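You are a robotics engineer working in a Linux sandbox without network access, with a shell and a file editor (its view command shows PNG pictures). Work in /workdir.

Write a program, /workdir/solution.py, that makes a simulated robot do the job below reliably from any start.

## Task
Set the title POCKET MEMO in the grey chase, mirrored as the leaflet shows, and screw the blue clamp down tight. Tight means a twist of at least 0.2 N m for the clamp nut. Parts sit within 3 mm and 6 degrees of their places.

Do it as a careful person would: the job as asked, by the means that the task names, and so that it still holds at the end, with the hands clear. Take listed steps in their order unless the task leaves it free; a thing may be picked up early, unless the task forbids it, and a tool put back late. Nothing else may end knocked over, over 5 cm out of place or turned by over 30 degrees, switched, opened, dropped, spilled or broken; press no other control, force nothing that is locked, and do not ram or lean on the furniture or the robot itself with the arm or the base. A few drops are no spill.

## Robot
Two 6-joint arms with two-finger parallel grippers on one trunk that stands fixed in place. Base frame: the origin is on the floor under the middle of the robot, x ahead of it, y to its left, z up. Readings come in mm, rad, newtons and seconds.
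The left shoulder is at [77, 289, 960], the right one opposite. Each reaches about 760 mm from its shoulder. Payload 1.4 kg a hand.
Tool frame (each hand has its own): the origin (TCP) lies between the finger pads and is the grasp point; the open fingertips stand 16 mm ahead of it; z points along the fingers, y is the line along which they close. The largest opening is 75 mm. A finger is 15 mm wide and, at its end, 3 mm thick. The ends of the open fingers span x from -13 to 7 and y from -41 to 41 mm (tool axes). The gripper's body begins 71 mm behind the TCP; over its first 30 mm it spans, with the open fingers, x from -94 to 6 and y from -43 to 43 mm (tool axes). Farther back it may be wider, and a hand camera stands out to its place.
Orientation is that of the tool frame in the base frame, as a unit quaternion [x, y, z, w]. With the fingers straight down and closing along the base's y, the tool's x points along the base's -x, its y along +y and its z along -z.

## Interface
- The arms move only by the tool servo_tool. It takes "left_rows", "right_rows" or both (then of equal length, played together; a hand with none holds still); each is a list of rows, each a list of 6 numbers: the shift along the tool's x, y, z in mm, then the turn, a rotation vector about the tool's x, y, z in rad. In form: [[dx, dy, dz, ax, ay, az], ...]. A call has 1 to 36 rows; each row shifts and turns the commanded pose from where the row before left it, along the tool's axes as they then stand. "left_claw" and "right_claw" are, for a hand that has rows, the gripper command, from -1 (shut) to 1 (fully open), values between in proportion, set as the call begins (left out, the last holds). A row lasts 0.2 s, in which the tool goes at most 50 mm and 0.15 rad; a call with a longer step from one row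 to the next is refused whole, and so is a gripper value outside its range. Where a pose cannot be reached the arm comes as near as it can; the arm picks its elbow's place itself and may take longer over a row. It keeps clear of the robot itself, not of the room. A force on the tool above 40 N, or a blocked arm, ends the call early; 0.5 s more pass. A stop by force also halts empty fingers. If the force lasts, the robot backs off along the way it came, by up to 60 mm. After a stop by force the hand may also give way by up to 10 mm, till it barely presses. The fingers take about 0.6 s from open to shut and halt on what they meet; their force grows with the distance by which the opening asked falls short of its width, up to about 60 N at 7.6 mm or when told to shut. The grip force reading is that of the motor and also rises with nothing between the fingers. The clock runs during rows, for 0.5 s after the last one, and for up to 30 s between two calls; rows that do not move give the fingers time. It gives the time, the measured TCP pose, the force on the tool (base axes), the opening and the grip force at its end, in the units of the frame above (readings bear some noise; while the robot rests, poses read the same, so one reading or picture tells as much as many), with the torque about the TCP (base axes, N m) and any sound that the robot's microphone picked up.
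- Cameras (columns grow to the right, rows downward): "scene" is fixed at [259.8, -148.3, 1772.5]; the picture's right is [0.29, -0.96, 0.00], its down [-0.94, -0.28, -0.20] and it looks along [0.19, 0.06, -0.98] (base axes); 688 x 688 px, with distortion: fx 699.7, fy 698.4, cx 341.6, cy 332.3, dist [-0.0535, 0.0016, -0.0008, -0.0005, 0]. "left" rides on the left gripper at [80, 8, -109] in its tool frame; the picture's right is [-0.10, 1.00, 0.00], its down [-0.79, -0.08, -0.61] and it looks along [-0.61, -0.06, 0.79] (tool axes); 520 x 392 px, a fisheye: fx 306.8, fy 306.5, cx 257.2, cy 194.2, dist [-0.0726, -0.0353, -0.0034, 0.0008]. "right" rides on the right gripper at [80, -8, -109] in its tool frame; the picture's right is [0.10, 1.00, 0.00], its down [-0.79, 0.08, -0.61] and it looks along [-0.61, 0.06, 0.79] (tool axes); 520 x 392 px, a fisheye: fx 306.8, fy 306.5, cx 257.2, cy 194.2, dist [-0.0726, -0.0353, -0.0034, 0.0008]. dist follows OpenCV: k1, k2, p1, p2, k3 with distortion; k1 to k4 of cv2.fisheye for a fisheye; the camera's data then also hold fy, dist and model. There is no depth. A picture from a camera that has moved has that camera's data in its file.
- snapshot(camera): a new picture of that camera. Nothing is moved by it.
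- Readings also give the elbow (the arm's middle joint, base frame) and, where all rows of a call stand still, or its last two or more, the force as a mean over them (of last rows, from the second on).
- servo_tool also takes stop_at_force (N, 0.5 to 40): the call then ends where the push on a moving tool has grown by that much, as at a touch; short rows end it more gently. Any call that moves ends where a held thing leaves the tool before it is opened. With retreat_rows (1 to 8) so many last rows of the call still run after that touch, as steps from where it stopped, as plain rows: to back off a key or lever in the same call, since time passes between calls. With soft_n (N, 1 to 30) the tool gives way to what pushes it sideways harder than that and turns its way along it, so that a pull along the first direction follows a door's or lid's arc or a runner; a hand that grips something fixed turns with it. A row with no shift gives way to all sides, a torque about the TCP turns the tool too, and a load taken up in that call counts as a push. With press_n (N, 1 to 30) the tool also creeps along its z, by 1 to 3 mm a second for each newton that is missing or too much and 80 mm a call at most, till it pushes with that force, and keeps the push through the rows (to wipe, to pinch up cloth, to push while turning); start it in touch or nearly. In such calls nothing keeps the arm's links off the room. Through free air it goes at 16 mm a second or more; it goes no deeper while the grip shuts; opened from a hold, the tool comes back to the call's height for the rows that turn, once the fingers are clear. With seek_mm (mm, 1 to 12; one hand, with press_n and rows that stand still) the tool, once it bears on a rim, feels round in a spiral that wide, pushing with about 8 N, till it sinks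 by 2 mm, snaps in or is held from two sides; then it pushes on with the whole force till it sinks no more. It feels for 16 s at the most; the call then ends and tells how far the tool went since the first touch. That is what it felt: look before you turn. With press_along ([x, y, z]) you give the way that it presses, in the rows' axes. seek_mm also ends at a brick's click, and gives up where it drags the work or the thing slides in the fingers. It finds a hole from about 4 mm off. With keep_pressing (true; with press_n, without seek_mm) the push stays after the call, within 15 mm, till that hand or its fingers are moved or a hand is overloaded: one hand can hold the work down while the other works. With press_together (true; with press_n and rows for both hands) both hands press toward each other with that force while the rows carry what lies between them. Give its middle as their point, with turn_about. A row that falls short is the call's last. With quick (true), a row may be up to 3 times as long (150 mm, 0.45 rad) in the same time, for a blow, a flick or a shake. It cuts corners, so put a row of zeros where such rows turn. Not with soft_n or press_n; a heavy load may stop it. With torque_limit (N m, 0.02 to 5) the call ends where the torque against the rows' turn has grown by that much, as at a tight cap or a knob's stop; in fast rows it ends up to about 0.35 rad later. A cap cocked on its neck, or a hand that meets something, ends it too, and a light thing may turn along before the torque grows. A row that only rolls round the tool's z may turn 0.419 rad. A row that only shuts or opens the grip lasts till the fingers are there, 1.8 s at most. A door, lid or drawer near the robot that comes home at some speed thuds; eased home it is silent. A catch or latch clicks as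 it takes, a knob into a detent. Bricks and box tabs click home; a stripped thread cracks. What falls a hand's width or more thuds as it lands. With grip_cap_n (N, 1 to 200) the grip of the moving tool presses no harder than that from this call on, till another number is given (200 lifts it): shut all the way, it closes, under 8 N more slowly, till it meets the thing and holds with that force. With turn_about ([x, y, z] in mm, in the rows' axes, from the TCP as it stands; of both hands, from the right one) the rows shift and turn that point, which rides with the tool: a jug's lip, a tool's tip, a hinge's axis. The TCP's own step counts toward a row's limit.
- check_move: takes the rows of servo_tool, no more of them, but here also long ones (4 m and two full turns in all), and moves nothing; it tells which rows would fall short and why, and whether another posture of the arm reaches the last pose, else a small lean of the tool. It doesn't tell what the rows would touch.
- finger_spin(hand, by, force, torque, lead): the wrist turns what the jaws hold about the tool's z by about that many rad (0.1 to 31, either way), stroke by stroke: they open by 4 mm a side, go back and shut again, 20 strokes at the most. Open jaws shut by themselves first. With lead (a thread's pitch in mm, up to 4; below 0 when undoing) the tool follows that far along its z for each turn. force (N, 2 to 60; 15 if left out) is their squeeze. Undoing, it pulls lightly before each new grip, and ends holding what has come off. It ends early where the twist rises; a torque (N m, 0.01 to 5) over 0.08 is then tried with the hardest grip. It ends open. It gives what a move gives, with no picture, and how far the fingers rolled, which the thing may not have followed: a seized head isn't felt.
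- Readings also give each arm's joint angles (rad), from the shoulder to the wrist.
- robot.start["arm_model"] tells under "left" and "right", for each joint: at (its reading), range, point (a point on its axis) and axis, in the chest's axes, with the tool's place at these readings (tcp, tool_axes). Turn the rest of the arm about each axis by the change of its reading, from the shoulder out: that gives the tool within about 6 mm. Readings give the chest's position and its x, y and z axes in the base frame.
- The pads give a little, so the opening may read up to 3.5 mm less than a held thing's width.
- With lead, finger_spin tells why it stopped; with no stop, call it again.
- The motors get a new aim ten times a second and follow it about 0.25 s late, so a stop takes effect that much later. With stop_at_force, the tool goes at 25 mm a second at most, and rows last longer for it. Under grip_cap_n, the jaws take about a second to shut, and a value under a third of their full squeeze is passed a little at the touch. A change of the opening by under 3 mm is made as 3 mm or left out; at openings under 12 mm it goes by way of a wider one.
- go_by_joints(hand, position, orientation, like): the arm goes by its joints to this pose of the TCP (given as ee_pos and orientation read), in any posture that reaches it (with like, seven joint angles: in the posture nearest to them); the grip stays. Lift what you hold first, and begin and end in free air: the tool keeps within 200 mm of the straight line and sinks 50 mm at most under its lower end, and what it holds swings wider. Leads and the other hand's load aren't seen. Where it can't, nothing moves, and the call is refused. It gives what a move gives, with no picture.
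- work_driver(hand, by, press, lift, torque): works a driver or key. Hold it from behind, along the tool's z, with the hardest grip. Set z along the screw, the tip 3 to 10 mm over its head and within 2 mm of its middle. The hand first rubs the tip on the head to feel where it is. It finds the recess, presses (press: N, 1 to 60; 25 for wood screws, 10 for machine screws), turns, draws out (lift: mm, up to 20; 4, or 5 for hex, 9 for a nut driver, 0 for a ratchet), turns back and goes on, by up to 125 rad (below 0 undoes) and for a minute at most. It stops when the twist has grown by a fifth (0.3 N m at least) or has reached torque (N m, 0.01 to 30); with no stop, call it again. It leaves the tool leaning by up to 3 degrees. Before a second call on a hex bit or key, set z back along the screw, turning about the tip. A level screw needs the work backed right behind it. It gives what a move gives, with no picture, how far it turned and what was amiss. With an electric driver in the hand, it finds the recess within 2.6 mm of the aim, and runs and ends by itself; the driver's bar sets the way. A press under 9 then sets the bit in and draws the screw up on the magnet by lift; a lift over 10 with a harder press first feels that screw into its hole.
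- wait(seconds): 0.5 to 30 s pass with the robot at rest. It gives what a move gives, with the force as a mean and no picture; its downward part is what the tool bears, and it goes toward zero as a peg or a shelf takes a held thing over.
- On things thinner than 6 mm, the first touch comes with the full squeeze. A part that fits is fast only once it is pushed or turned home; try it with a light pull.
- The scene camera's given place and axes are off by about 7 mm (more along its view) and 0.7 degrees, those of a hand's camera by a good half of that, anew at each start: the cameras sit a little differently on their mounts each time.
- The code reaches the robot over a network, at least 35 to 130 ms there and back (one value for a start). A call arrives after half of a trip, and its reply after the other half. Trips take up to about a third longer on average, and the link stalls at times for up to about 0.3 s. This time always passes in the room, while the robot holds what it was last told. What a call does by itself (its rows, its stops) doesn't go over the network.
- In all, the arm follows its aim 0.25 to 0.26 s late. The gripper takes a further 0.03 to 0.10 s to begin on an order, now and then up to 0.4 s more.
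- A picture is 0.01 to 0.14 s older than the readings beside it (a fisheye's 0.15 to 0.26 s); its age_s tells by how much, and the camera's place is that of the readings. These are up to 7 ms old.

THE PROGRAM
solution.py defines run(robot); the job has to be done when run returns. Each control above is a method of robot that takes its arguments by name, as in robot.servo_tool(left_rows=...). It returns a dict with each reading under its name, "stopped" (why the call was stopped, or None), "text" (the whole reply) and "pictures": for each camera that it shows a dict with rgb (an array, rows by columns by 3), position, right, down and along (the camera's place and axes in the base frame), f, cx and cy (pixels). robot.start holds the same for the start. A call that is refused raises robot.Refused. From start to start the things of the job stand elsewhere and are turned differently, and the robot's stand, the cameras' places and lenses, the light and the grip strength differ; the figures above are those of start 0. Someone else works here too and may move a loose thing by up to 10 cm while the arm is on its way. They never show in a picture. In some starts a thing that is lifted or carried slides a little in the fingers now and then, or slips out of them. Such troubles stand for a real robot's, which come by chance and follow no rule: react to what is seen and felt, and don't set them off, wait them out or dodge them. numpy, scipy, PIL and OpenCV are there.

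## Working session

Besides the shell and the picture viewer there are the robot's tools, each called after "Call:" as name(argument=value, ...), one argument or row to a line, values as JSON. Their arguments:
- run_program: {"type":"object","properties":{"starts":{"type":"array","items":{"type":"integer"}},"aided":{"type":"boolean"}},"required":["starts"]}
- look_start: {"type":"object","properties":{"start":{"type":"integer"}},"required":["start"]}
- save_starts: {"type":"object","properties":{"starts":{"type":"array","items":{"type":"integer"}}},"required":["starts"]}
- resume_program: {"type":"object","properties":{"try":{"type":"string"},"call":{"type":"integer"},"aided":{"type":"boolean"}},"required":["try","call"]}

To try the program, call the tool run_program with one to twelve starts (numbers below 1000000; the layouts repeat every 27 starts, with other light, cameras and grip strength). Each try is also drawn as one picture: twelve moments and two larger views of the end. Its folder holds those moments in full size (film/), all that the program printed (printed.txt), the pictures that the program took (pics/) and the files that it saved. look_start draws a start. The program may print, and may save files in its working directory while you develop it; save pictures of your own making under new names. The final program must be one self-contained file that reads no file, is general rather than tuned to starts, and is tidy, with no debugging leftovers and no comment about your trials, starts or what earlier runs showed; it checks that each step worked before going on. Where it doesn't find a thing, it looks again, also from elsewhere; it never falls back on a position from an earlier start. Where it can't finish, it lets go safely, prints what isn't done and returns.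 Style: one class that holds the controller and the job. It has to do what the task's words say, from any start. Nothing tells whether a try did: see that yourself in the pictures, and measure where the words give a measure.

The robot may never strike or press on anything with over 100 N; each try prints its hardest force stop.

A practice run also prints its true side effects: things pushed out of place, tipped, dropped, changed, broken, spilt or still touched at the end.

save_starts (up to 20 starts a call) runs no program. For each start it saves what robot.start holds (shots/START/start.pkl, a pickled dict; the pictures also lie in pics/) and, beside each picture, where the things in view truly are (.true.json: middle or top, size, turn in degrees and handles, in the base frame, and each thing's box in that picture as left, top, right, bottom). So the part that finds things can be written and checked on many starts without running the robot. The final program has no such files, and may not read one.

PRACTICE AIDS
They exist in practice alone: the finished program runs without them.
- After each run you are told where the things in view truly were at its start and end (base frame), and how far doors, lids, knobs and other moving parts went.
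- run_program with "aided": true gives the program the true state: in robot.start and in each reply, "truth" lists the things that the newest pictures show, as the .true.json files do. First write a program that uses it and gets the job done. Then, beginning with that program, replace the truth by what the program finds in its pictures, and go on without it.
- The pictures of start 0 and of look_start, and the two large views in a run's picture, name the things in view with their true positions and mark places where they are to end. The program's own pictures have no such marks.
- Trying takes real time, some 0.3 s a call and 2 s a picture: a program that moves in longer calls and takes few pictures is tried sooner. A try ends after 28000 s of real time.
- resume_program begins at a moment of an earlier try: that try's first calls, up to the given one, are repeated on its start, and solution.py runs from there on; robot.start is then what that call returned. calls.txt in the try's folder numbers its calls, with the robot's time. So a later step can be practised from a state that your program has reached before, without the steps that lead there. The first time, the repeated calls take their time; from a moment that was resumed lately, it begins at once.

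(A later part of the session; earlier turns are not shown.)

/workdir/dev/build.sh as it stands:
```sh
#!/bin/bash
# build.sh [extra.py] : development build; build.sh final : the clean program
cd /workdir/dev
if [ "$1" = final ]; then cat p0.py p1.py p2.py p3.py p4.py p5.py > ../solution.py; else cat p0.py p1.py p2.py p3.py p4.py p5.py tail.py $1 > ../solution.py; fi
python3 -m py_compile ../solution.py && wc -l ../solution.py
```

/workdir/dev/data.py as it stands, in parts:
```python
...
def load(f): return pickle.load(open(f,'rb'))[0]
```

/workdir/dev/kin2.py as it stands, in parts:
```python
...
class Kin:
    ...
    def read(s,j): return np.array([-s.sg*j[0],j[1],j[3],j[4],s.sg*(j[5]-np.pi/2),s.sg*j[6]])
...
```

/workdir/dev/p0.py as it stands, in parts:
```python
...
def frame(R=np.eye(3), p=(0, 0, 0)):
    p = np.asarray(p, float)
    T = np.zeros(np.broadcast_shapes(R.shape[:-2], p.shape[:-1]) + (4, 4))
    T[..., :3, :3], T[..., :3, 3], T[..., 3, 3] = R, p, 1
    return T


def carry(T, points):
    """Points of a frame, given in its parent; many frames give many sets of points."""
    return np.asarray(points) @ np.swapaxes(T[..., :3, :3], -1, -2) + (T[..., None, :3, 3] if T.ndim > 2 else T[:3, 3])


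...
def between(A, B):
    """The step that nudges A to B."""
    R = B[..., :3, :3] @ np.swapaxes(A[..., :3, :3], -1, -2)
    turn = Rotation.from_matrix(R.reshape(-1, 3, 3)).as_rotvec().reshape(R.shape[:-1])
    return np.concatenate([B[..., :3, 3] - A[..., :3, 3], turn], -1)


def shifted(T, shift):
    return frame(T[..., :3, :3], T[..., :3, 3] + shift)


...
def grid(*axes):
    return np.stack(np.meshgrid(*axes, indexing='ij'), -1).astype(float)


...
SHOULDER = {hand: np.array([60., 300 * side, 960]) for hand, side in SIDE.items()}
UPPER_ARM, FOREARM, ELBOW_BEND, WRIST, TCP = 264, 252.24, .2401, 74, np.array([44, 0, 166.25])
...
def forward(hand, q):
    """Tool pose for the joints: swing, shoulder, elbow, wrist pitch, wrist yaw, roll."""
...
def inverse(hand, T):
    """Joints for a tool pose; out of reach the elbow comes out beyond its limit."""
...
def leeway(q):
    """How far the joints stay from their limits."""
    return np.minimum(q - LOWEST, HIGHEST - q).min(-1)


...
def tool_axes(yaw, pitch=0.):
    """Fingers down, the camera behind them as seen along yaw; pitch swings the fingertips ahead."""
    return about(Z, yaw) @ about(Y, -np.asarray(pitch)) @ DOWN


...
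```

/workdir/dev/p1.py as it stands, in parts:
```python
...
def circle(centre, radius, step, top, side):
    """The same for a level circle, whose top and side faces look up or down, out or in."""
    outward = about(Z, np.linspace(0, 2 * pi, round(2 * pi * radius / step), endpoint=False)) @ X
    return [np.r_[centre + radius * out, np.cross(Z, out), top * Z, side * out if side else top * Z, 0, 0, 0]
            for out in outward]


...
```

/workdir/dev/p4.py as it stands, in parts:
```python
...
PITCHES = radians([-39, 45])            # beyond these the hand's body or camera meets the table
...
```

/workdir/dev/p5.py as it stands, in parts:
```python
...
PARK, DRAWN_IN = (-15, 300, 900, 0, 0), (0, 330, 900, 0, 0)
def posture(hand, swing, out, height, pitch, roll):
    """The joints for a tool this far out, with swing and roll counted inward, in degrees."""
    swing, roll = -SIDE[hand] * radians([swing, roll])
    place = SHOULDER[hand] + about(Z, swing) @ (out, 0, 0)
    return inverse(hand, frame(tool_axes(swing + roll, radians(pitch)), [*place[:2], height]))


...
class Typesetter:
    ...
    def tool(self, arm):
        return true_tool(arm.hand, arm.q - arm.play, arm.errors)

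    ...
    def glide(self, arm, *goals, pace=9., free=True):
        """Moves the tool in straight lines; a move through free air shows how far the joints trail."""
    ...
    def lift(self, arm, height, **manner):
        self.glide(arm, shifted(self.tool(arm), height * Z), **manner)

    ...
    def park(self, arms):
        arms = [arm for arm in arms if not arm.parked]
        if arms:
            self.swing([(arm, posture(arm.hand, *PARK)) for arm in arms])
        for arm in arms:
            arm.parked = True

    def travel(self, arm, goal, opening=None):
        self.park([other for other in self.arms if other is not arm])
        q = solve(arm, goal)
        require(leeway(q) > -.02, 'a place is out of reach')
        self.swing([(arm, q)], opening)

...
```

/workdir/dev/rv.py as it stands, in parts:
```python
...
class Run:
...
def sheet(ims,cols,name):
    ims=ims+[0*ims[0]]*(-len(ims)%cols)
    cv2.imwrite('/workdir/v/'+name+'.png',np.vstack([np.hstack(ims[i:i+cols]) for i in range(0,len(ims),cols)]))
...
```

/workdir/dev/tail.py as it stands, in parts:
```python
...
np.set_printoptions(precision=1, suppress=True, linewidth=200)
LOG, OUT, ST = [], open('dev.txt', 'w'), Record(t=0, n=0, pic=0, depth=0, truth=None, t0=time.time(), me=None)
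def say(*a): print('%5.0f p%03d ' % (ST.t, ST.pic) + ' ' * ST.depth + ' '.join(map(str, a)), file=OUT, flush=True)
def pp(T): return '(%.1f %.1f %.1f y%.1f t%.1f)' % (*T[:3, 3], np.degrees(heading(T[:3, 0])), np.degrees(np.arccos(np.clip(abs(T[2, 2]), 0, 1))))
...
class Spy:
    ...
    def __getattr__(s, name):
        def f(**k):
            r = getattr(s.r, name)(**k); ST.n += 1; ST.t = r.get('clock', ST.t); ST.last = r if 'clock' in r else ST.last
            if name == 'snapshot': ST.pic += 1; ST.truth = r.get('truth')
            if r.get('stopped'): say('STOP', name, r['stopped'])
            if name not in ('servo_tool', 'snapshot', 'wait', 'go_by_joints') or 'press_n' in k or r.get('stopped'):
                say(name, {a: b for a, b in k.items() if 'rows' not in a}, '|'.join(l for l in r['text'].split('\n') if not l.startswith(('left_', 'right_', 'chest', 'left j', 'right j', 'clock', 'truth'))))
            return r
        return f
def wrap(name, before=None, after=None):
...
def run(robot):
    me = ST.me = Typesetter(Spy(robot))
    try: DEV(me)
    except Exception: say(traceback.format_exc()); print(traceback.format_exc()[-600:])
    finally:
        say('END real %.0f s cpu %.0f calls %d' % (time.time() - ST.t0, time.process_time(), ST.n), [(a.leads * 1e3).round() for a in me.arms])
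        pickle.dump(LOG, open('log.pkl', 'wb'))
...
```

```bash
cd /workdir; sed -i "s/; print(traceback.format_exc()\[-600:\])//" dev/tail.py; cat > dev/d <<'EOF'
#!/bin/bash
# d run start [from-pic [to-pic]] : dev log without survey lists and tracebacks
f=$(ls -d /workdir/runs/$1*_start$2)/dev.txt
awk -v a=${3:-0} -v b=${4:-9999} '/^ *[0-9]+ p[0-9]+/{n=substr($2,2)+0; if(n>=a&&n<=b) print}' $f | grep -v Traceback | sed -E 's/(find_all).*( call [0-9]+)/\1\2/; s/^ +//; s/ +/ /g; s/T:(letter|type|line|clamp) /T:/' | cut -c1-${W:-170}
EOF
chmod +x dev/d; dev/d 012 1; dev/d 012 11 24 32; dev/d 012 19 24 75
```

```text
53 p024 find_all call 57
53 p024 carry_chase lift 39 to (382.5 146.0 772.7 y169.3 t27.0)
53 p024 take chase right (465.1 78.4 753.0 y-90.1 t0.4) tool (465.1 65.4 772.7 y-90.1 t27.0) open 25 cost 3.1 call 57
90 p025 track chase 0.30/332 (463.7 79.5 753.5 y-89.5 t0.3) T:cha [ 1.3 -3.5 1.5] y-90 t0
92 p025 glide miss [-1.0 2.5 -0.8|0.2 0.2 0.3]
94 p026 track chase 0.37/367 (463.9 79.5 753.9 y-90.0 t0.3) T:cha [ 1.1 -3.5 1.1] y-90 t0
96 p026 glide miss [-0.5 0.9 0.6|0.0 0.2 -0.1]
97 p027 track chase 0.30/365 (464.8 80.0 752.7 y-89.8 t0.3) T:cha [ 0.2 -4. 2.3] y-90 t0
103 p027 glide miss [3.6 3.7 13.2|0.8 -1.1 -0.2] load 13.5
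105 p027 glide miss [-0.4 -1.0 1.2|-0.2 0.0 0.1] load 16.4
116 p027 glide miss [-0.9 -6.0 -18.2|-1.9 0.5 -0.2] load 16.6
122 p027 glide miss [0.3 -0.4 -0.5|0.2 -0.2 0.1]
124 p028 track chase 0.36/340 (396.1 141.6 753.3 y169.5 t0.4) T:cha [-4.1 -2.6 1.7] y169 t0
124 p028 set_block P ======== call 80
124 p028 take P left (364.6 -79.3 751.4 y108.4 t0.0) tool (365.5 -82.2 768.5 y108.4 t0.0) open 32 cost 0.0 call 80
134 p029 track P 0.73/110 (367.2 -83.5 751.7 y108.6 t0.1) T:p [-2.2 2.5 0.3] y108 t0
134 p029 TROUBLE a place is out of reach lastfit 0.73/110
135 p029 TROUBLE a place is out of reach lastfit 0.73/110
135 p029 END real 163 s cpu 27 calls 86 [array([[ -8., -22., -16., -10., -10., -13.],
52 p024 find_all call 53
52 p024 carry_chase lift 39 to (239.6 11.0 772.4 y-120.0 t15.0)
52 p024 take chase right (457.8 -20.8 752.5 y-96.2 t0.5) tool (456.7 -31.6 772.4 y-96.2 t15.0) open 25 cost 2.9 call 53
89 p025 track chase 0.41/356 (457.7 -19.0 753.0 y-96.4 t0.2) T:cha [-0.7 -2. 2. ] y-96 t0
91 p025 glide miss [3.2 2.1 1.4|0.3 -0.4 -0.3]
92 p026 track chase 0.36/379 (457.5 -19.1 752.8 y-95.8 t0.1) T:cha [-0.5 -1.9 2.2] y-96 t0
94 p026 glide miss [-0.3 -0.1 1.1|0.2 -0.1 -0.0]
95 p027 track chase 0.42/372 (457.4 -18.8 753.0 y-96.2 t0.2) T:cha [-0.4 -2.2 2. ] y-96 t0
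96 p027 TROUBLE the fingers have missed the chase lastfit 0.42/372
99 p027 glide miss [1.0 0.3 5.6|0.2 -0.4 0.0]
55 p024 find_all call 56
55 p024 set_block P ======== call 56
55 p024 take P left (476.0 -64.7 751.6 y-130.9 t0.3) tool (473.0 -62.1 767.1 y139.1 t21.0) open 34 cost 1.4 call 56
84 p025 track P 0.66/122 (475.9 -65.0 751.8 y-130.3 t0.3) T:p [0.1 2. 0.2] y-131 t0
86 p025 glide miss [1.7 -0.5 -1.2|0.2 0.1 0.3]
88 p026 track P 0.63/122 (476.6 -65.1 751.7 y-130.0 t0.2) T:p [-0.6 2.1 0.3] y-131 t0
90 p026 glide miss [1.2 -2.8 1.3|-0.3 -0.3 0.1]
91 p027 track P 0.64/122 (476.7 -64.8 751.6 y-130.4 t0.4) T:p [-0.7 1.8 0.4] y-131 t0
93 p027 glide miss [0.5 -0.6 0.9|-0.1 -0.0 -0.2]
94 p028 track P 0.59/122 (477.2 -67.0 751.4 y-130.8 t0.4) T:p [-1.2 4. 0.6] y-131 t0
96 p028 glide miss [1.5 -2.5 2.4|-0.3 -0.1 -0.2]
97 p029 track P 0.61/122 (476.3 -66.0 751.8 y-130.4 t0.4) T:p [-0.3 3. 0.2] y-131 t0
98 p029 glide miss [0.2 -0.8 1.1|-0.1 -0.1 0.1]
100 p030 track P 0.55/122 (479.4 -68.0 752.0 y-130.2 t0.1) T:p [-3.4 5. 0. ] y-131 t0
101 p030 glide miss [1.9 -0.8 0.1|0.0 0.0 0.2]
101 p030 TROUBLE the hand doesn't get to the P lastfit 0.55/122
104 p030 glide miss [2.5 -2.0 6.4|-0.5 -0.5 -0.0]
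166 p054 find_all call 138
166 p054 set_block P ======== call 138
166 p054 take P left (475.6 -64.6 751.5 y-130.8 t0.2) tool (472.6 -62.0 767.0 y139.2 t21.0) open 34 cost 1.4 call 138
193 p055 track P 0.69/122 (475.7 -64.8 751.9 y-130.4 t0.3) T:p [0.3 1.8 0.1] y-131 t0
195 p055 glide miss [1.1 0.7 -0.6|-0.3 0.1 -0.1]
196 p056 track P 0.65/122 (475.9 -65.8 751.7 y-130.2 t0.2) T:p [0.1 2.8 0.3] y-131 t0
200 p056 glide miss [1.4 -0.7 4.0|-0.3 -0.4 -0.0]
201 p057 check_grip 0.66/55 w11.0 at [ 1.1 -0.2 16.5] pitch -21.9 T:p [-0.8 2.6 -3.1] y-130 t1
201 p057 put (295.4 204.9 767.5 y88.2 t21.0)
206 p058 check_grip 0.63/54 w11.0 at [ 1.2 -0.2 16.4] pitch -22.4 T:p [ 0.2 2.9 -0.1] y179 t1
209 p058 glide miss [7.5 -3.1 0.3|-0.8 -1.7 0.1]
212 p058 glide miss [-3.0 1.7 -2.6|0.3 0.9 0.2]
213 p059 track P 0.53/122 (290.2 202.6 751.7 y177.3 t0.2) T:p [-0.2 3.4 0.3] y178 t0
213 p059 take P left (290.2 202.6 751.7 y177.3 t0.0) tool (293.2 202.4 768.8 y177.3 t0.0) open 32 cost 0.0 call 159
218 p060 track P 0.75/122 (289.9 204.3 751.3 y178.3 t0.1) T:p [0.1 1.7 0.7] y178 t0
221 p060 glide miss [3.1 -1.6 2.1|-0.3 -0.4 0.2]
222 p061 track P 0.75/122 (290.5 204.8 751.2 y178.5 t0.1) T:p [-0.5 1.2 0.8] y178 t0
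223 p061 glide miss [-1.2 -0.2 -2.2|-0.0 0.2 0.0]
225 p062 track P 0.75/122 (291.3 205.3 751.7 y178.8 t0.2) T:p [-1.3 0.7 0.3] y178 t0
226 p062 glide miss [-0.4 0.1 1.4|0.1 0.1 0.1]
227 p063 track P 0.71/122 (290.6 204.9 751.3 y178.7 t0.1) T:p [-0.6 1.1 0.7] y178 t0
231 p063 glide miss [-1.2 -0.1 -2.0|0.1 0.2 -0.2]
232 p064 check_grip 0.71/77 w15.6 at [ 4.1 -0.1 16.4] pitch -0.1 T:p [-0.3 0.6 -1.2] y179 t0
237 p065 check_grip 0.73/77 w15.6 at [ 4. -0.2 16.7] pitch -0.3 T:p [ 0.1 3. -0.5] y138 t0
237 p065 track chase 0.43/279 (377.9 54.1 753.2 y138.0 t0.3) T:cha [0.1 2.9 1.8] y138 t0
237 p065 sight [-12.8 13.0 46.3|-0.0 -0.2 0.2]
239 p065 glide miss [0.3 0.3 1.2|0.1 0.1 0.1]
239 p065 steer to [-15. 11.8 15.5] lack [ 0. -0.4 1.2]
242 p065 glide miss [-3.2 0.0 1.5|0.0 0.5 -0.1]
242 p065 steer to [-2. 19.3 15.5] lack [2.5 2.2 1.6]
246 p065 glide miss [-6.5 5.2 -2.7|1.1 1.3 0.1]
246 p065 steer to [73.4 15.8 10.5] lack [ 8.8 0.5 -2.7]
252 p065 glide miss [0.6 -1.1 1.1|-0.2 -0.2 0.1]
253 p066 track chase 0.42/364 (379.5 53.7 752.6 y138.1 t0.6) T:cha [-1.5 3.3 2.4] y138 t0
253 p066 track P 0.62/103 (321.0 84.6 764.1 y137.5 t0.1) T:p [-2. 4.4 1.9] y137 t0
253 p066 confirm P OFF [-1.3 0.4 0.6|-0.0 -0.5 -0.5]
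253 p066 set_block O ======== call 187
261 p067 track O 0.65/120 (517.2 -221.8 759.4 y67.4 t0.2) T:o [0.8 1.8 0.6] y-112 t0
261 p067 nick side 1 depth 0.194 detail 1.20
270 p068 track O 0.66/114 (489.1 34.6 751.6 y-74.3 t0.3) T:o [-0.1 -0.6 0.4] y-74 t0
270 p068 nick side -1 depth 0.183 detail 1.22
270 p068 take O right (517.2 -221.8 759.4 y-112.6 t0.2) tool (516.5 -223.4 774.6 y-112.6 t9.0) open 38 cost 1.3 call 197
279 p069 track O 0.75/114 (518.0 -221.4 759.3 y-112.3 t0.1) T:o [0. 1.4 0.7] y-112 t0
282 p069 glide miss [2.3 -0.8 1.4|-0.1 -0.6 -0.1]
283 p070 track O 0.72/112 (517.5 -221.0 758.9 y-112.1 t0.2) T:o [0.5 1. 1.1] y-112 t0
286 p070 glide miss [0.8 0.3 5.4|0.1 -0.6 -0.1]
288 p071 check_grip 0.69/69 w16.0 at [-1.4 -0. 15.4] pitch -9.7 T:o [-0.5 -0.6 -0.3] y-112 t1
288 p071 put (266.2 174.1 766.6 y-165.4 t9.1)
293 p072 check_grip 0.67/69 w16.0 at [-2.2 0. 16.5] pitch -10.1 T:o [0.8 1.5 1.9] y-166 t0
295 p072 glide miss [0.9 2.0 -14.8|0.6 -0.2 0.0]
298 p072 glide miss [-0.5 -0.0 -5.7|1.0 -0.4 -0.0]
300 p073 track O 0.52/126 (266.2 179.3 758.9 y-164.9 t0.2) T:o [ 2.8 -1.3 -6.9] y-166 t0
300 p073 take O left (266.2 179.3 758.9 y-164.9 t0.0) tool (268.1 179.8 776.0 y-164.9 t0.0) open 32 cost 0.0 call 217
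305 p074 track O 0.61/83 (268.2 182.6 759.4 y-166.4 t0.2) T:o [ 0.8 -4.6 -7.4] y-166 t0
311 p074 glide miss [-68.0 -123.6 -47.7|1.5 -3.6 0.7]
312 p075 track O 0.54/125 (268.2 182.0 759.2 y-167.4 t0.1) T:o [ 0.8 -4. -7.2] y-166 t0
317 p075 glide miss [-69.8 -124.8 -49.4|0.9 -2.9 0.2]
```

```bash
cd /workdir; sed -n '205,226p' runs/012_start19/calls.txt | cut -c1-200; dev/d 012 2 28 | grep -v 'glide miss\|check_grip\|track' | head -50; cd dev; python3 rv.py 012_start19 27 28 29 30 -s 100
```

```text
205 284.2 s servo_tool
206 286.4 s servo_tool
207 287.5 s wait
208 287.7 s snapshot
209 291.6 s servo_tool
210 292.8 s wait
211 292.9 s snapshot
212 294.6 s servo_tool
213 295.6 s servo_tool
214 297.8 s servo_tool
215 298.9 s wait
216 300.1 s wait
217 300.2 s snapshot
218 301.2 s servo_tool
219 302.9 s servo_tool
220 304.1 s wait
221 305.2 s wait
222 305.3 s snapshot
223 310.6 s servo_tool
224 311.7 s wait
225 311.8 s snapshot
226 317.1 s servo_tool
121 p030 put (343.6 -173.5 767.6 y134.9 t21.2)
134 p032 take P right (338.3 -180.2 751.4 y-133.7 t0.0) tool (340.4 -178.0 768.5 y-133.7 t0.0) open 32 cost 0.0 call 95
154 p037 sight [-12.4 9.7 49.7|0.1 -0.2 -0.1]
156 p037 steer to [-15. 11.8 15.5] lack [-0.1 0.7 0.8]
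159 p037 steer to [-2. 19.3 15.5] lack [ 2.4 1.8 -0. ]
163 p037 steer to [73.4 15.8 10.5] lack [ 8. -0.7 -4.1]
169 p038 confirm P OFF [-0.9 -0.3 0.2|-0.3 -0.1 -0.7]
169 p038 set_block O ======== call 120
173 p039 nick side -1 depth -0.040 detail 1.16
185 p040 nick side 1 depth 0.082 detail 1.31
188 p041 nick side 1 depth 0.076 detail 1.07
195 p042 nick side -1 depth -0.043 detail 0.79
195 p042 take O right (464.5 -39.1 751.5 y-170.2 t0.3) tool (461.7 -39.5 766.9 y-170.2 t15.0) open 38 cost 1.4 call 138
218 p047 put (345.2 -178.5 767.7 y-87.6 t15.3)
231 p049 take O right (339.5 -176.9 751.6 y-86.6 t0.0) tool (339.4 -174.9 768.7 y-86.6 t0.0) open 32 cost 0.0 call 165
252 p054 STOP servo_tool stopped in row 9 (right hand): the held thing left the tool; the commanded pose is now the measured one
252 p054 servo_tool {} stopped in row 9 (right hand): the held thing left the tool; the commanded pose is now the measured one
252 p054 TROUBLE a move was stopped: stopped in row 9 (right hand): the held thing left the tool; the commanded pose is now the measured one lastfit 0.71/126
311 p078 find_all call 244
311 p078 set_block O ======== call 244
311 p078 take O left (630.3 294.8 747.5 y-56.4 t89.6) tool (623.1 297.0 759.6 y162.7 t27.0) open 38 cost 2.0 call 244
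357 p085 put (340.2 -166.9 758.0 y121.0 t27.0)
371 p087 take O left (344.0 -179.0 747.0 y-62.2 t89.8) tool (340.6 -170.2 758.3 y107.6 t39.0) open 38 cost 4.1 call 278
393 p094 put (338.1 -152.4 763.9 y19.2 t39.0)
414 p097 nick side 1 depth -0.041 detail 1.61
414 p097 take O right (345.2 -148.6 751.5 y17.0 t0.5) tool (344.6 -148.7 766.3 y-163.0 t3.0) open 38 cost 1.3 call 314
430 p099 STOP servo_tool stopped in row 8 (right hand): the held thing left the tool; the commanded pose is now the measured one
430 p099 servo_tool {} stopped in row 8 (right hand): the held thing left the tool; the commanded pose is now the measured one
431 p099 TROUBLE a move was stopped: stopped in row 8 (right hand): the held thing left the tool; the commanded pose is now the measured one lastfit 0.70/126
431 p099 END real 457 s cpu 51 calls 324 [array([[ -8., -49., -15., -21., -13., -15.],
```

View /workdir/v/r.png

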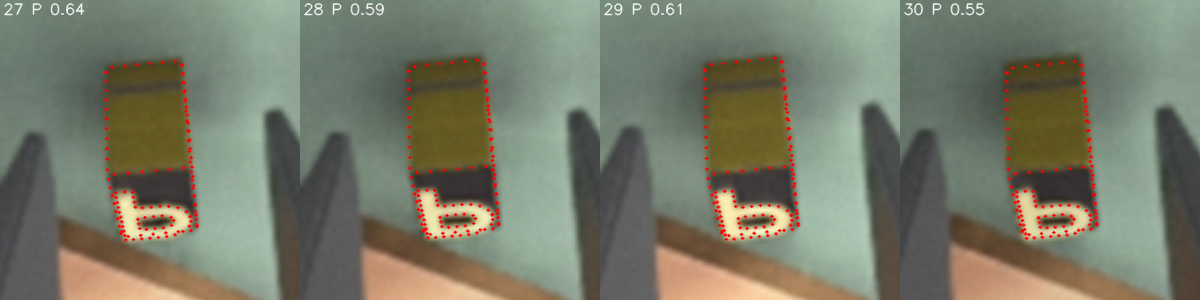

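View /workdir/runs/012_start19/film.png

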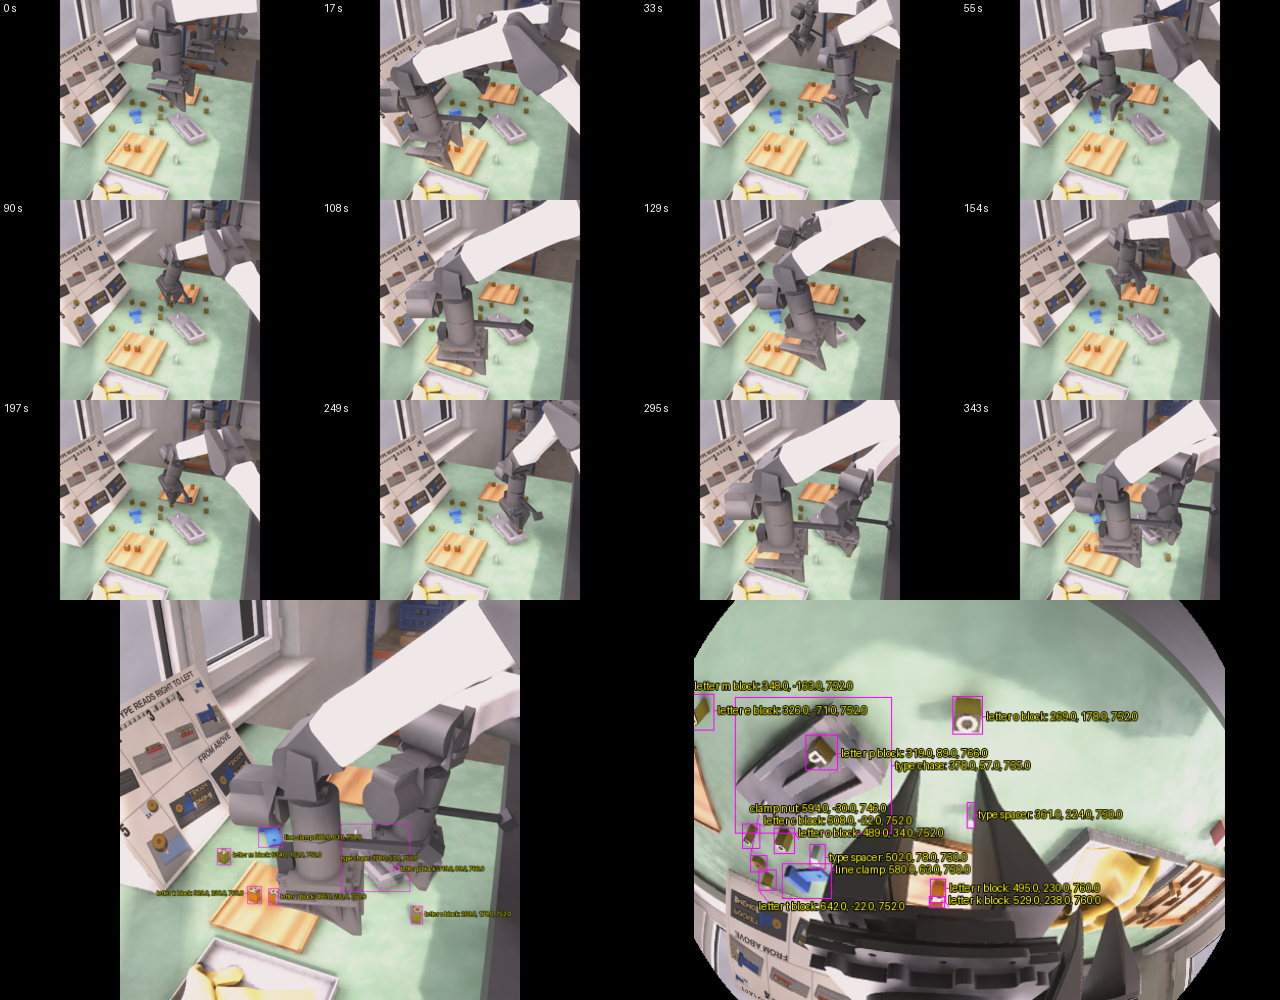

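```bash
cd /workdir; dev/d 012 2 49 54;  dev/d 012 2 97 99; cd dev; cat > x2.py <<'EOF'
def DEV(me):
    me.park(me.arms)
    arm = me.arms[1]
    seen = {}
    for x in (220, 260, 300, 350, 420):
        line = []
        for y in range(-100, 261, 45):
            codes = ''
            for roll in (-100, 0, 100):
                for pitch in (0, 25):
                    T = frame(tool_axes(np.arctan2(y + 300, x - 60) + radians(roll), radians(pitch)), (x, y, 762))
                    q = inverse('right', T)
                    if leeway(q) < 0: codes += '-'; continue
                    mid = forward('right', np.r_[q[0], posture('right', *DRAWN_IN)[1:5], q[5]])
                    P = np.array([forward('right', arm.command), mid, T])
                    r = me.robot.check_move(right_rows=between(np.eye(4), inv(P[:-1]) @ P[1:]).tolist())
                    t = '|'.join(l for l in r['text'].split('\n') if not l.startswith(('left_', 'right_', 'chest', 'left j', 'right j', 'clock', 'truth')))
                    key = ''.join(c for c in t if not c.isdigit())
                    codes += 'abcdefghijklmnop'[seen.setdefault(key, (len(seen), t))[0]]
            line.append('%d:%s' % (y, codes))
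        say('x', x, *line)
    for k, v in seen.items(): say('abcdefghijklmnop'[v[0]], v[1])
EOF
python3 - <<'EOF'
s=open('tail.py').read()
a=s.index("            if r.get('stopped'): say('STOP'"); b=s.index("            return r\n        return f")
s=s[:a]+"""            extra = '|'.join(l for l in r['text'].split('\\n') if not l.startswith(('left_', 'right_', 'chest', 'left j', 'right j', 'clock', 'truth')))
            if name not in ('snapshot', 'wait', 'check_move') and extra.strip('|') and ST.plain.setdefault(name, extra if name in ('servo_tool', 'go_by_joints') else '') != extra:
                say('SAYS', name, {a: b for a, b in k.items() if 'rows' not in a and a not in ('position', 'orientation')} or '', extra)
"""+s[b:]
s=s.replace("ST = [], open('dev.txt', 'w'), Record(","ST = [], open('dev.txt', 'w'), Record(plain={'servo_tool': '', 'go_by_joints': ''}, ")
open('tail.py','w').write(s)
EOF
./build.sh x2.py
```

```text
231 p049 track O 0.74/126 (339.5 -176.9 751.6 y-86.6 t0.2) T:o [ 0.5 -1.1 0.4] y-87 t0
231 p049 take O right (339.5 -176.9 751.6 y-86.6 t0.0) tool (339.4 -174.9 768.7 y-86.6 t0.0) open 32 cost 0.0 call 165
235 p050 track O 0.74/126 (338.8 -177.2 751.3 y-86.7 t0.1) T:o [ 1.2 -0.8 0.7] y-87 t0
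238 p050 glide miss [1.7 0.4 1.6|0.0 -0.4 0.2]
238 p051 track O 0.73/126 (339.8 -177.1 751.2 y-87.3 t0.2) T:o [ 0.2 -0.9 0.8] y-87 t0
240 p051 glide miss [-1.3 -1.3 -1.4|-0.2 0.2 0.4]
241 p052 track O 0.72/126 (339.6 -177.0 751.3 y-87.0 t0.2) T:o [ 0.4 -1. 0.7] y-87 t0
242 p052 glide miss [-0.4 -0.9 -1.0|-0.2 0.1 0.3]
244 p053 track O 0.71/126 (339.6 -176.5 751.6 y-87.3 t0.3) T:o [ 0.4 -1.5 0.4] y-87 t0
247 p053 glide miss [-1.2 -1.2 -1.8|-0.1 0.2 -0.2]
249 p054 check_grip 0.68/79 w15.7 at [ 2.8 0. 18. ] pitch -0.7 T:o [ 0.4 -1.6 0.6] y-87 t0
252 p054 STOP servo_tool stopped in row 9 (right hand): the held thing left the tool; the commanded pose is now the measured one
252 p054 servo_tool {} stopped in row 9 (right hand): the held thing left the tool; the commanded pose is now the measured one
252 p054 TROUBLE a move was stopped: stopped in row 9 (right hand): the held thing left the tool; the commanded pose is now the measured one lastfit 0.71/126
255 p054 glide miss [0.6 -0.1 1.5|0.2 -0.2 0.0]
414 p097 track O 0.61/126 (345.2 -148.6 751.5 y17.0 t0.5) T:o [-0.2 -0.4 0.5] y19 t0
414 p097 nick side 1 depth -0.041 detail 1.61
414 p097 take O right (345.2 -148.6 751.5 y17.0 t0.5) tool (344.6 -148.7 766.3 y-163.0 t3.0) open 38 cost 1.3 call 314
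423 p098 track O 0.68/126 (346.2 -148.6 751.4 y18.5 t0.3) T:o [-1.2 -0.4 0.6] y19 t0
425 p098 glide miss [0.8 0.3 1.3|0.2 -0.5 0.0]
426 p099 track O 0.70/126 (346.2 -148.0 751.3 y19.1 t0.2) T:o [-1.2 -1. 0.7] y19 t0
430 p099 STOP servo_tool stopped in row 8 (right hand): the held thing left the tool; the commanded pose is now the measured one
430 p099 servo_tool {} stopped in row 8 (right hand): the held thing left the tool; the commanded pose is now the measured one
431 p099 TROUBLE a move was stopped: stopped in row 8 (right hand): the held thing left the tool; the commanded pose is now the measured one lastfit 0.70/126
431 p099 END real 457 s cpu 51 calls 324 [array([[ -8., -49., -15., -21., -13., -15.],
1801 ../solution.py
```

Call:
run_program(
  starts=[19],
)

```text
start 19: the program ran to its end; ended at 27 s after 194 calls; force stops 0; side effects: none; picture: runs/013_start19/film.png
truly, at the start (base frame, mm): type chase middle [378.0, 57.0, 755.0], turned 138.0 degrees; letter p block middle [476.0, -63.0, 752.0], turned -131.0 degrees; letter o block middle [518.0, -220.0, 760.0], turned -112.0 degrees; letter c block middle [508.0, -22.0, 752.0], turned 62.0 degrees; letter k block middle [529.0, 238.0, 760.0], turned 87.0 degrees; letter e block middle [487.0, 126.0, 752.0], turned -175.0 degrees; letter t block middle [642.0, -22.0, 752.0], turned -26.0 degrees; type spacer middle [361.0, 224.0, 750.0], turned 8.0 degrees; letter m block middle [634.0, 162.0, 752.0], turned -8.0 degrees; letter e block middle [326.0, -71.0, 752.0], turned 118.0 degrees; letter m block middle [348.0, -163.0, 752.0], turned 55.0 degrees; letter o block middle [489.0, 34.0, 752.0], turned -74.0 degrees; type spacer middle [502.0, 78.0, 750.0], turned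 -76.0 degrees; line clamp middle [580.0, 63.0, 750.0], turned -53.0 degrees; clamp nut middle [594.0, -30.0, 746.0], turned 106.0 degrees; letter r block middle [495.0, 230.0, 760.0], turned -90.0 degrees
truly, at the end (base frame, mm): type chase middle [378.0, 57.0, 755.0], turned 138.0 degrees; letter p block middle [476.0, -63.0, 752.0], turned -131.0 degrees; letter o block middle [518.0, -220.0, 760.0], turned -112.0 degrees; letter c block middle [508.0, -22.0, 752.0], turned 62.0 degrees; letter k block middle [529.0, 238.0, 760.0], turned 87.0 degrees; letter e block middle [487.0, 126.0, 752.0], turned -175.0 degrees; letter t block middle [642.0, -22.0, 752.0], turned -26.0 degrees; type spacer middle [361.0, 224.0, 750.0], turned 8.0 degrees; letter m block middle [634.0, 162.0, 752.0], turned -8.0 degrees; letter e block middle [326.0, -71.0, 752.0], turned 118.0 degrees; letter m block middle [348.0, -163.0, 752.0], turned 55.0 degrees; letter o block middle [489.0, 34.0, 752.0], turned -74.0 degrees; type spacer middle [502.0, 78.0, 750.0], turned -76.0 degrees; line clamp middle [580.0, 63.0, 750.0], turned -53.0 degrees; clamp nut middle [594.0, -30.0, 746.0], turned 106.0 degrees; paste cloth middle [450.0, 453.0, 760.0], its own corners [[384.0, 474.0, 745.0], [372.0, 359.0, 745.0], [479.0, 369.0, 746.0], [527.0, 489.0, 747.0]], 40% lying open
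```

```bash
cd /workdir; W=400 dev/d 013 19
```

```text
3 p000 x 220 -100:abacdc -55:abacdc -10:aeccdc 35:aeccdf 80:agcchf 125:aggghi 170:jg-ghi 215:j--gh- 260:---g--
3 p000 x 260 -100:aeacca -55:aeaaca -10:aeaaca 35:abaaca 80:aeaaca 125:agaack 170:ag-aik 215:---j-- 260:---j--
3 p000 x 300 -100:aaaaaa -55:aaaaaa -10:aaaaaa 35:aaaaaa 80:aaaaaa 125:aaaaaa 170:a--aa- 215:---a-- 260:------
3 p000 x 350 -100:aaaaaa -55:aaaaaa -10:aaaaaa 35:aaaaaa 80:aaaaaa 125:aa-aaa 170:---a-- 215:---a-- 260:------
3 p000 x 420 -100:aaaaaa -55:aaaaaa -10:aaaaaa 35:aa-aaa 80:a--aa- 125:---a-- 170:---a-- 215:------ 260:------
3 p000 a every row is in reach
3 p000 b right hand would fall short: row 2 (row 2: the arm would meet the robot's body; short by 66.0 mm and 0.14 rad; no clear posture reaches the last pose from here; it does with the tool turned by [0.052, 0.489, -0.157] rad about the base axes)
3 p000 c right hand would fall short: row 2 (row 2: the arm would meet the robot's body; short by 33.0 mm and 0.087 rad; no clear posture reaches the last pose from here; it does with the tool turned by [-0.401, 0.332, 0.0] rad about the base axes)
3 p000 d right hand would fall short: row 2 (row 2: the arm would meet the robot's body; short by 74.0 mm and 0.0 rad; no clear posture reaches the last pose from here)
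3 p000 e right hand would fall short: row 2 (row 2: the arm would meet the robot's body; short by 138.0 mm and 0.367 rad; no clear posture reaches the last pose from here; it does with the tool turned by [-0.035, 0.506, -0.157] rad about the base axes)
3 p000 f right hand would fall short: row 1, 2 (row 1: joint 6 at its end (1 is at the shoulder); short by 205.0 mm and 1.606 rad; no clear posture reaches the last pose from here; it does with the tool turned by [-0.105, 0.227, 0.087] rad about the base axes)
3 p000 g right hand would fall short: row 2 (row 2: the arm would meet the robot's body; short by 130.0 mm and 0.367 rad; no clear posture reaches the last pose from here; it does with the tool turned by [0.279, 0.436, 0.0] rad about the base axes)
3 p000 h right hand would fall short: row 1, 2 (row 1: joint 6 at its end (1 is at the shoulder); short by 241.0 mm and 1.658 rad; no clear posture reaches the last pose from here)
3 p000 i right hand would fall short: row 1, 2 (row 1: joint 6 at its end (1 is at the shoulder); short by 219.0 mm and 1.571 rad; no clear posture reaches the last pose from here; it does with the tool turned by [0.052, 0.262, 0.0] rad about the base axes)
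3 p000 j right hand would fall short: row 2 (row 2: the arm would meet the robot's body; short by 150.0 mm and 0.0 rad; another posture of the arm reaches the last pose)
3 p000 k right hand would fall short: row 1, 2 (row 1: joint 6 at its end (1 is at the shoulder); short by 208.0 mm and 1.606 rad; another posture of the arm reaches the last pose)
3 p000 END real 31 s cpu 1 calls 194 [array([[ -8., -22., -16., -10., -10., -13.],
```

```bash
cd /workdir/dev; cat > x2.py <<'EOF'
PARK = (-30, 300, 900, 0, 0)
def DEV(me):
    me.park(me.arms)
    arm = me.arms[1]
    rng = np.random.default_rng(0); data = []
    while len(data) < 900:
        x, y, z = rng.uniform(200, 340), rng.uniform(-330, 260), rng.uniform(755, 830)
        T = frame(tool_axes(rng.uniform(-pi, pi), rng.uniform(*PITCHES) * rng.choice([0, 1, 1])), (x, y, z))
        q = inverse('right', T)
        if leeway(q) < 0.02: continue
        far = np.r_[0, q[1:]]
        P = forward('right', np.vstack([np.linspace(arm.command, far, 8), np.linspace(far, q, 9)[1:]]))
        r = me.robot.check_move(right_rows=between(np.eye(4), inv(P[:-1]) @ P[1:]).tolist())
        data.append((q, r['text'][:300]))
    pickle.dump(data, open('body.pkl', 'wb'))
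    T = frame(tool_axes(radians(-165.4), radians(9)), (266, 174, 780))
    me.travel(arm, shifted(T, 38 * Z)); me.glide(arm, T); me.lift(arm, 38); me.park(me.arms); say(pp(me.tool(arm)))
EOF
./build.sh x2.py
```

```text
1796 ../solution.py
```

Call:
run_program(
  starts=[19],
  aided=true,
)

```text
start 19: the program ran to its end; ended at 115 s after 901 calls; force stops 0; side effects: none; picture: runs/014_start19/film.png
truly, at the start (base frame, mm): type chase middle [378.0, 57.0, 755.0], turned 138.0 degrees; letter p block middle [476.0, -63.0, 752.0], turned -131.0 degrees; letter o block middle [518.0, -220.0, 760.0], turned -112.0 degrees; letter c block middle [508.0, -22.0, 752.0], turned 62.0 degrees; letter k block middle [529.0, 238.0, 760.0], turned 87.0 degrees; letter e block middle [487.0, 126.0, 752.0], turned -175.0 degrees; letter t block middle [642.0, -22.0, 752.0], turned -26.0 degrees; type spacer middle [361.0, 224.0, 750.0], turned 8.0 degrees; letter m block middle [634.0, 162.0, 752.0], turned -8.0 degrees; letter e block middle [326.0, -71.0, 752.0], turned 118.0 degrees; letter m block middle [348.0, -163.0, 752.0], turned 55.0 degrees; letter o block middle [489.0, 34.0, 752.0], turned -74.0 degrees; type spacer middle [502.0, 78.0, 750.0], turned -76.0 degrees; line clamp middle [580.0, 63.0, 750.0], turned -53.0 degrees; clamp nut middle [594.0, -30.0, 746.0], turned 106.0 degrees; letter r block middle [495.0, 230.0, 760.0], turned -90.0 degrees
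truly, at the end (base frame, mm): type chase middle [378.0, 57.0, 755.0], turned 138.0 degrees; letter p block middle [476.0, -63.0, 752.0], turned -131.0 degrees; letter o block middle [518.0, -220.0, 760.0], turned -112.0 degrees; letter c block middle [508.0, -22.0, 752.0], turned 62.0 degrees; letter k block middle [529.0, 238.0, 760.0], turned 87.0 degrees; letter e block middle [487.0, 126.0, 752.0], turned -175.0 degrees; letter t block middle [642.0, -22.0, 752.0], turned -26.0 degrees; type spacer middle [361.0, 224.0, 750.0], turned 8.0 degrees; letter m block middle [634.0, 162.0, 752.0], turned -8.0 degrees; letter e block middle [326.0, -71.0, 752.0], turned 118.0 degrees; letter m block middle [348.0, -163.0, 752.0], turned 55.0 degrees; letter o block middle [489.0, 34.0, 752.0], turned -74.0 degrees; type spacer middle [502.0, 78.0, 750.0], turned -76.0 degrees; line clamp middle [580.0, 63.0, 750.0], turned -53.0 degrees; clamp nut middle [594.0, -30.0, 746.0], turned 106.0 degrees; paste cloth middle [450.0, 453.0, 760.0], its own corners [[384.0, 474.0, 745.0], [372.0, 359.0, 745.0], [479.0, 369.0, 746.0], [527.0, 489.0, 747.0]], 40% lying open
```

```bash
cd /workdir; W=400 dev/d 014 19; cd dev; cat > a.py <<'EOF'
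from rv import *
import collections
D=pickle.load(open('/workdir/runs/014_start19/body.pkl','rb'))
print(collections.Counter(re.sub(r'[-\d.]+','',t.split(';')[0]).replace(', ','') for q,t in D))
D=[(q,t) for q,t in D if 'joint' not in t.split(';')[0]]
q=np.array([d[0] for d in D]);bad=np.array(['short' in d[1] for d in D]);T=forward('right',q)
def links(q):
    sw,sh,el,pi_=q[:,:4].T;P=[];out=20;up=0
    for L,a in ((UPPER_ARM, sh), (FOREARM, sh + el - ELBOW_BEND), (WRIST, sh + el + pi_)):
        out=out+L*np.sin(a);up=up+L*np.cos(a);P.append(SHOULDER['right']+np.stack([out*np.cos(sw),out*np.sin(sw),up],-1))
    return P
el,w1,w2=links(q);cam=carry(T,[[80,-8,-109]])[:,0];back=carry(T,[[-94,0,-85]])[:,0]
import matplotlib; matplotlib.use('Agg'); import matplotlib.pyplot as plt
f,ax=plt.subplots(1,4,figsize=(14,7))
for a,p,n in zip(ax,(w1,w2,cam,back),'w1 w2 cam back'.split()):
    a.scatter(p[bad,0],p[bad,1],c='r',s=6);a.scatter(p[~bad,0],p[~bad,1],c='g',s=6);a.set_title(n);a.set_aspect('equal');a.grid()
plt.tight_layout();plt.savefig('/workdir/v/r.png',dpi=80)
EOF
python3 a.py
```

```text
3 p000 TROUBLE a place is out of reach 
3 p000 END real 133 s cpu 3 calls 901 [array([[ -8., -22., -16., -10., -10., -13.],
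Counter({'every row is in reach': 698, "right hand would fall short: row  (row : the arm would meet the robot's body": 202})Traceback (most recent call last):
  File "/workdir/dev/a.py", line 13, in <module>
    import matplotlib; matplotlib.use('Agg'); import matplotlib.pyplot as plt
    ^^^^^^^^^^^^^^^^^
ModuleNotFoundError: No module named 'matplotlib'
```

```bash
cd /workdir/dev; python3 - <<'EOF'
s=open('a.py').read()
s=s[:s.index('import matplotlib')]+'''
ims=[]
for p,n in zip((w1,w2,cam,back),'w1 w2 cam back'.split()):
    im=np.full((750,300,3),255,np.uint8)
    for g in range(50,350,50): cv2.line(im,(g-50,0),(g-50,750),(200,200,200))
    for g in range(-400,350,100): cv2.line(im,(0,g+400),(300,g+400),(200,200,200));cv2.putText(im,str(g),(0,g+400),0,.4,(0,0,0))
    for a,b in zip(p,bad): cv2.circle(im,(int(a[0]-50),int(a[1]+400)),2,(0,0,255) if b else (0,160,0),-1)
    cv2.putText(im,n+' x from 50',(60,15),0,.5,(0,0,0));ims.append(im)
sheet(ims,4,'r')
'''
open('a.py','w').write(s)
EOF
python3 a.py
```

```text
Counter({'every row is in reach': 698, "right hand would fall short: row  (row : the arm would meet the robot's body": 202})
```

View /workdir/v/r.png

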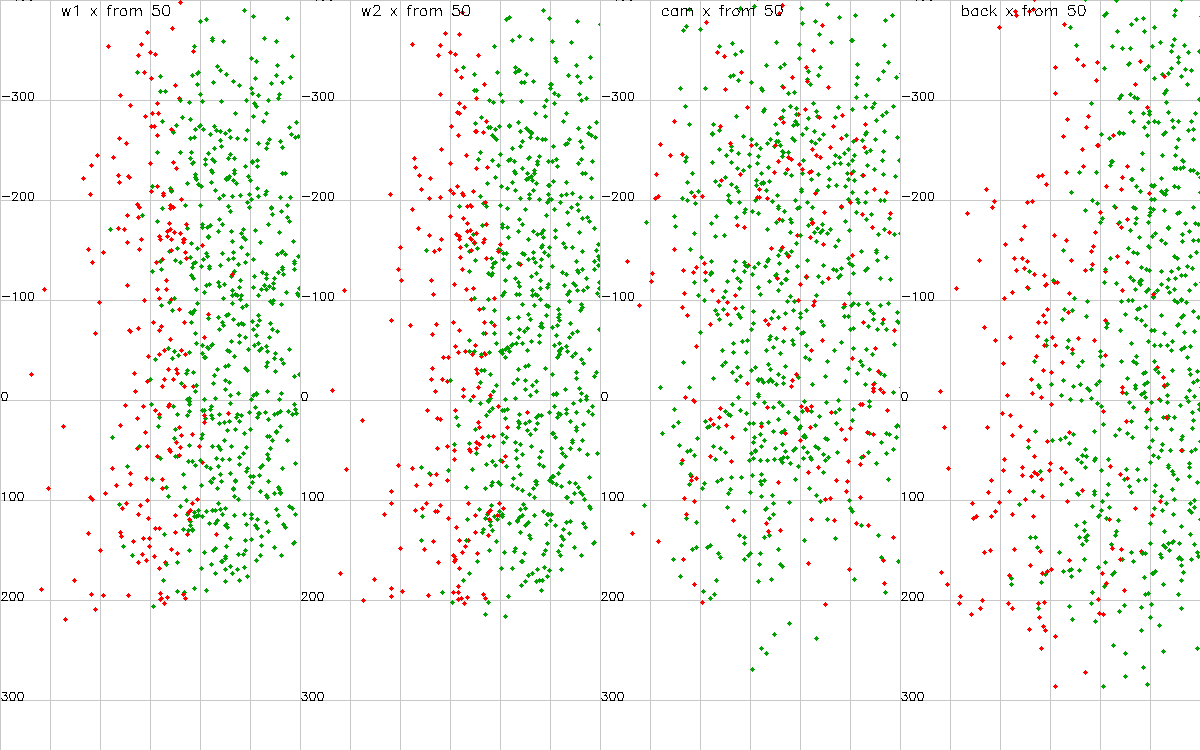

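```bash
cd /workdir/dev; cat > x2.py <<'EOF'
def DEV(me):
    me.park(me.arms)
    arm = me.arms[1]
    T = frame(tool_axes(radians(14.6), radians(9)), (266, 174, 775))
    me.travel(arm, shifted(T, 30 * Z)); me.glide(arm, T); say(arm.q, arm.command); me.lift(arm, 38); me.park(me.arms); say(pp(me.tool(arm)))
EOF
./build.sh x2.py
```

```text
1784 ../solution.py
```

Call:
run_program(
  starts=[19],
  aided=true,
)

```text
start 19: the program ran to its end; ended at 17 s after 5 calls; force stops 0; side effects: none; picture: runs/015_start19/film.png
truly, at the start (base frame, mm): type chase middle [378.0, 57.0, 755.0], turned 138.0 degrees; letter p block middle [476.0, -63.0, 752.0], turned -131.0 degrees; letter o block middle [518.0, -220.0, 760.0], turned -112.0 degrees; letter c block middle [508.0, -22.0, 752.0], turned 62.0 degrees; letter k block middle [529.0, 238.0, 760.0], turned 87.0 degrees; letter e block middle [487.0, 126.0, 752.0], turned -175.0 degrees; letter t block middle [642.0, -22.0, 752.0], turned -26.0 degrees; type spacer middle [361.0, 224.0, 750.0], turned 8.0 degrees; letter m block middle [634.0, 162.0, 752.0], turned -8.0 degrees; letter e block middle [326.0, -71.0, 752.0], turned 118.0 degrees; letter m block middle [348.0, -163.0, 752.0], turned 55.0 degrees; letter o block middle [489.0, 34.0, 752.0], turned -74.0 degrees; type spacer middle [502.0, 78.0, 750.0], turned -76.0 degrees; line clamp middle [580.0, 63.0, 750.0], turned -53.0 degrees; clamp nut middle [594.0, -30.0, 746.0], turned 106.0 degrees; letter r block middle [495.0, 230.0, 760.0], turned -90.0 degrees
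truly, at the end (base frame, mm): type chase middle [378.0, 57.0, 755.0], turned 138.0 degrees; letter p block middle [476.0, -63.0, 752.0], turned -131.0 degrees; letter o block middle [518.0, -220.0, 760.0], turned -112.0 degrees; letter c block middle [508.0, -22.0, 752.0], turned 62.0 degrees; letter k block middle [529.0, 238.0, 760.0], turned 87.0 degrees; letter e block middle [487.0, 126.0, 752.0], turned -175.0 degrees; letter t block middle [642.0, -22.0, 752.0], turned -26.0 degrees; type spacer middle [361.0, 224.0, 750.0], turned 8.0 degrees; letter m block middle [634.0, 162.0, 752.0], turned -8.0 degrees; letter e block middle [326.0, -71.0, 752.0], turned 118.0 degrees; letter m block middle [348.0, -163.0, 752.0], turned 55.0 degrees; letter o block middle [489.0, 34.0, 752.0], turned -74.0 degrees; type spacer middle [502.0, 78.0, 750.0], turned -76.0 degrees; line clamp middle [580.0, 63.0, 750.0], turned -53.0 degrees; clamp nut middle [594.0, -30.0, 746.0], turned 106.0 degrees; paste cloth middle [450.0, 453.0, 760.0], its own corners [[384.0, 474.0, 745.0], [372.0, 359.0, 745.0], [479.0, 369.0, 746.0], [527.0, 489.0, 747.0]], 40% lying open
```

```bash
cd /workdir; W=400 dev/d 015 19; cat runs/015_start19/calls.txt; cd dev; cat > a.py <<'EOF'
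from rv import *
R=Run('012_start19')
for n in (71,72,73,74,75):
    v=R.views[n][2];print(n,v.arm.hand,v.q,v.arm.command,v.arm.parked,v.arm.leads*1e3)
EOF
python3 a.py
```

```text
10 p000 glide miss [4.0 5.9 12.2|1.7 -0.9 0.1]
10 p000 [ 1.1 1.3 0.7 1.1 -0.1 -0.9] [ 1.1 1.3 0.7 1.1 -0.1 -0.9]
12 p000 glide miss [-1.1 -3.6 -8.7|-0.7 0.4 -0.0]
16 p000 (349.9 -376.3 901.4 y164.7 t0.1)
16 p000 END real 10 s cpu 1 calls 5 [array([[ -8., -22., -16., -10., -10., -13.],
1 2.9 s servo_tool
2 7.6 s servo_tool
3 9.6 s servo_tool
4 11.8 s servo_tool
5 16.5 s servo_tool
71 right [0.22 0.86 1.28 0.89 0.11 1.  ] [0.23 0.82 1.27 0.9  0.1  1.01] False [[ -8.2  -28.16 -13.8  -13.14  -9.8  -12.8 ]
 [  8.2   20.37  16.6    9.23   9.8   12.8 ]]
72 right [ 1.17  1.21  0.6   1.18 -0.14 -0.87] [ 1.17  1.22  0.61  1.18 -0.14 -0.88] False [[ -8.2  -28.16 -13.8  -13.14  -9.8  -12.8 ]
 [  8.2   20.37  16.6    9.23   9.8   12.8 ]]
73 right [ 1.16  1.33  0.29  1.41 -0.14 -0.86] [ 1.16  1.23  0.53  1.26 -0.14 -0.85] False [[ -8.2  -28.16  -8.28 -13.14  -9.8  -12.8 ]
 [  8.2   20.37  16.6    5.54   9.8   12.8 ]]
74 left [0.02 0.27 1.96 0.89 0.01 0.24] [-0.46  0.18  2.31  0.58  0.05  0.74] False [[ -8.2  -21.55 -20.94  -7.03  -9.8  -12.8 ]
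 [  8.2   26.06   7.91  11.92   9.8   12.8 ]]
75 left [0.04 0.32 1.95 0.9  0.03 0.2 ] [-0.45  0.23  2.31  0.59  0.05  0.71] False [[ -8.2  -21.55 -20.94  -7.03  -9.8  -12.8 ]
 [  8.2   15.64   7.91  11.92  13.88  12.8 ]]
```

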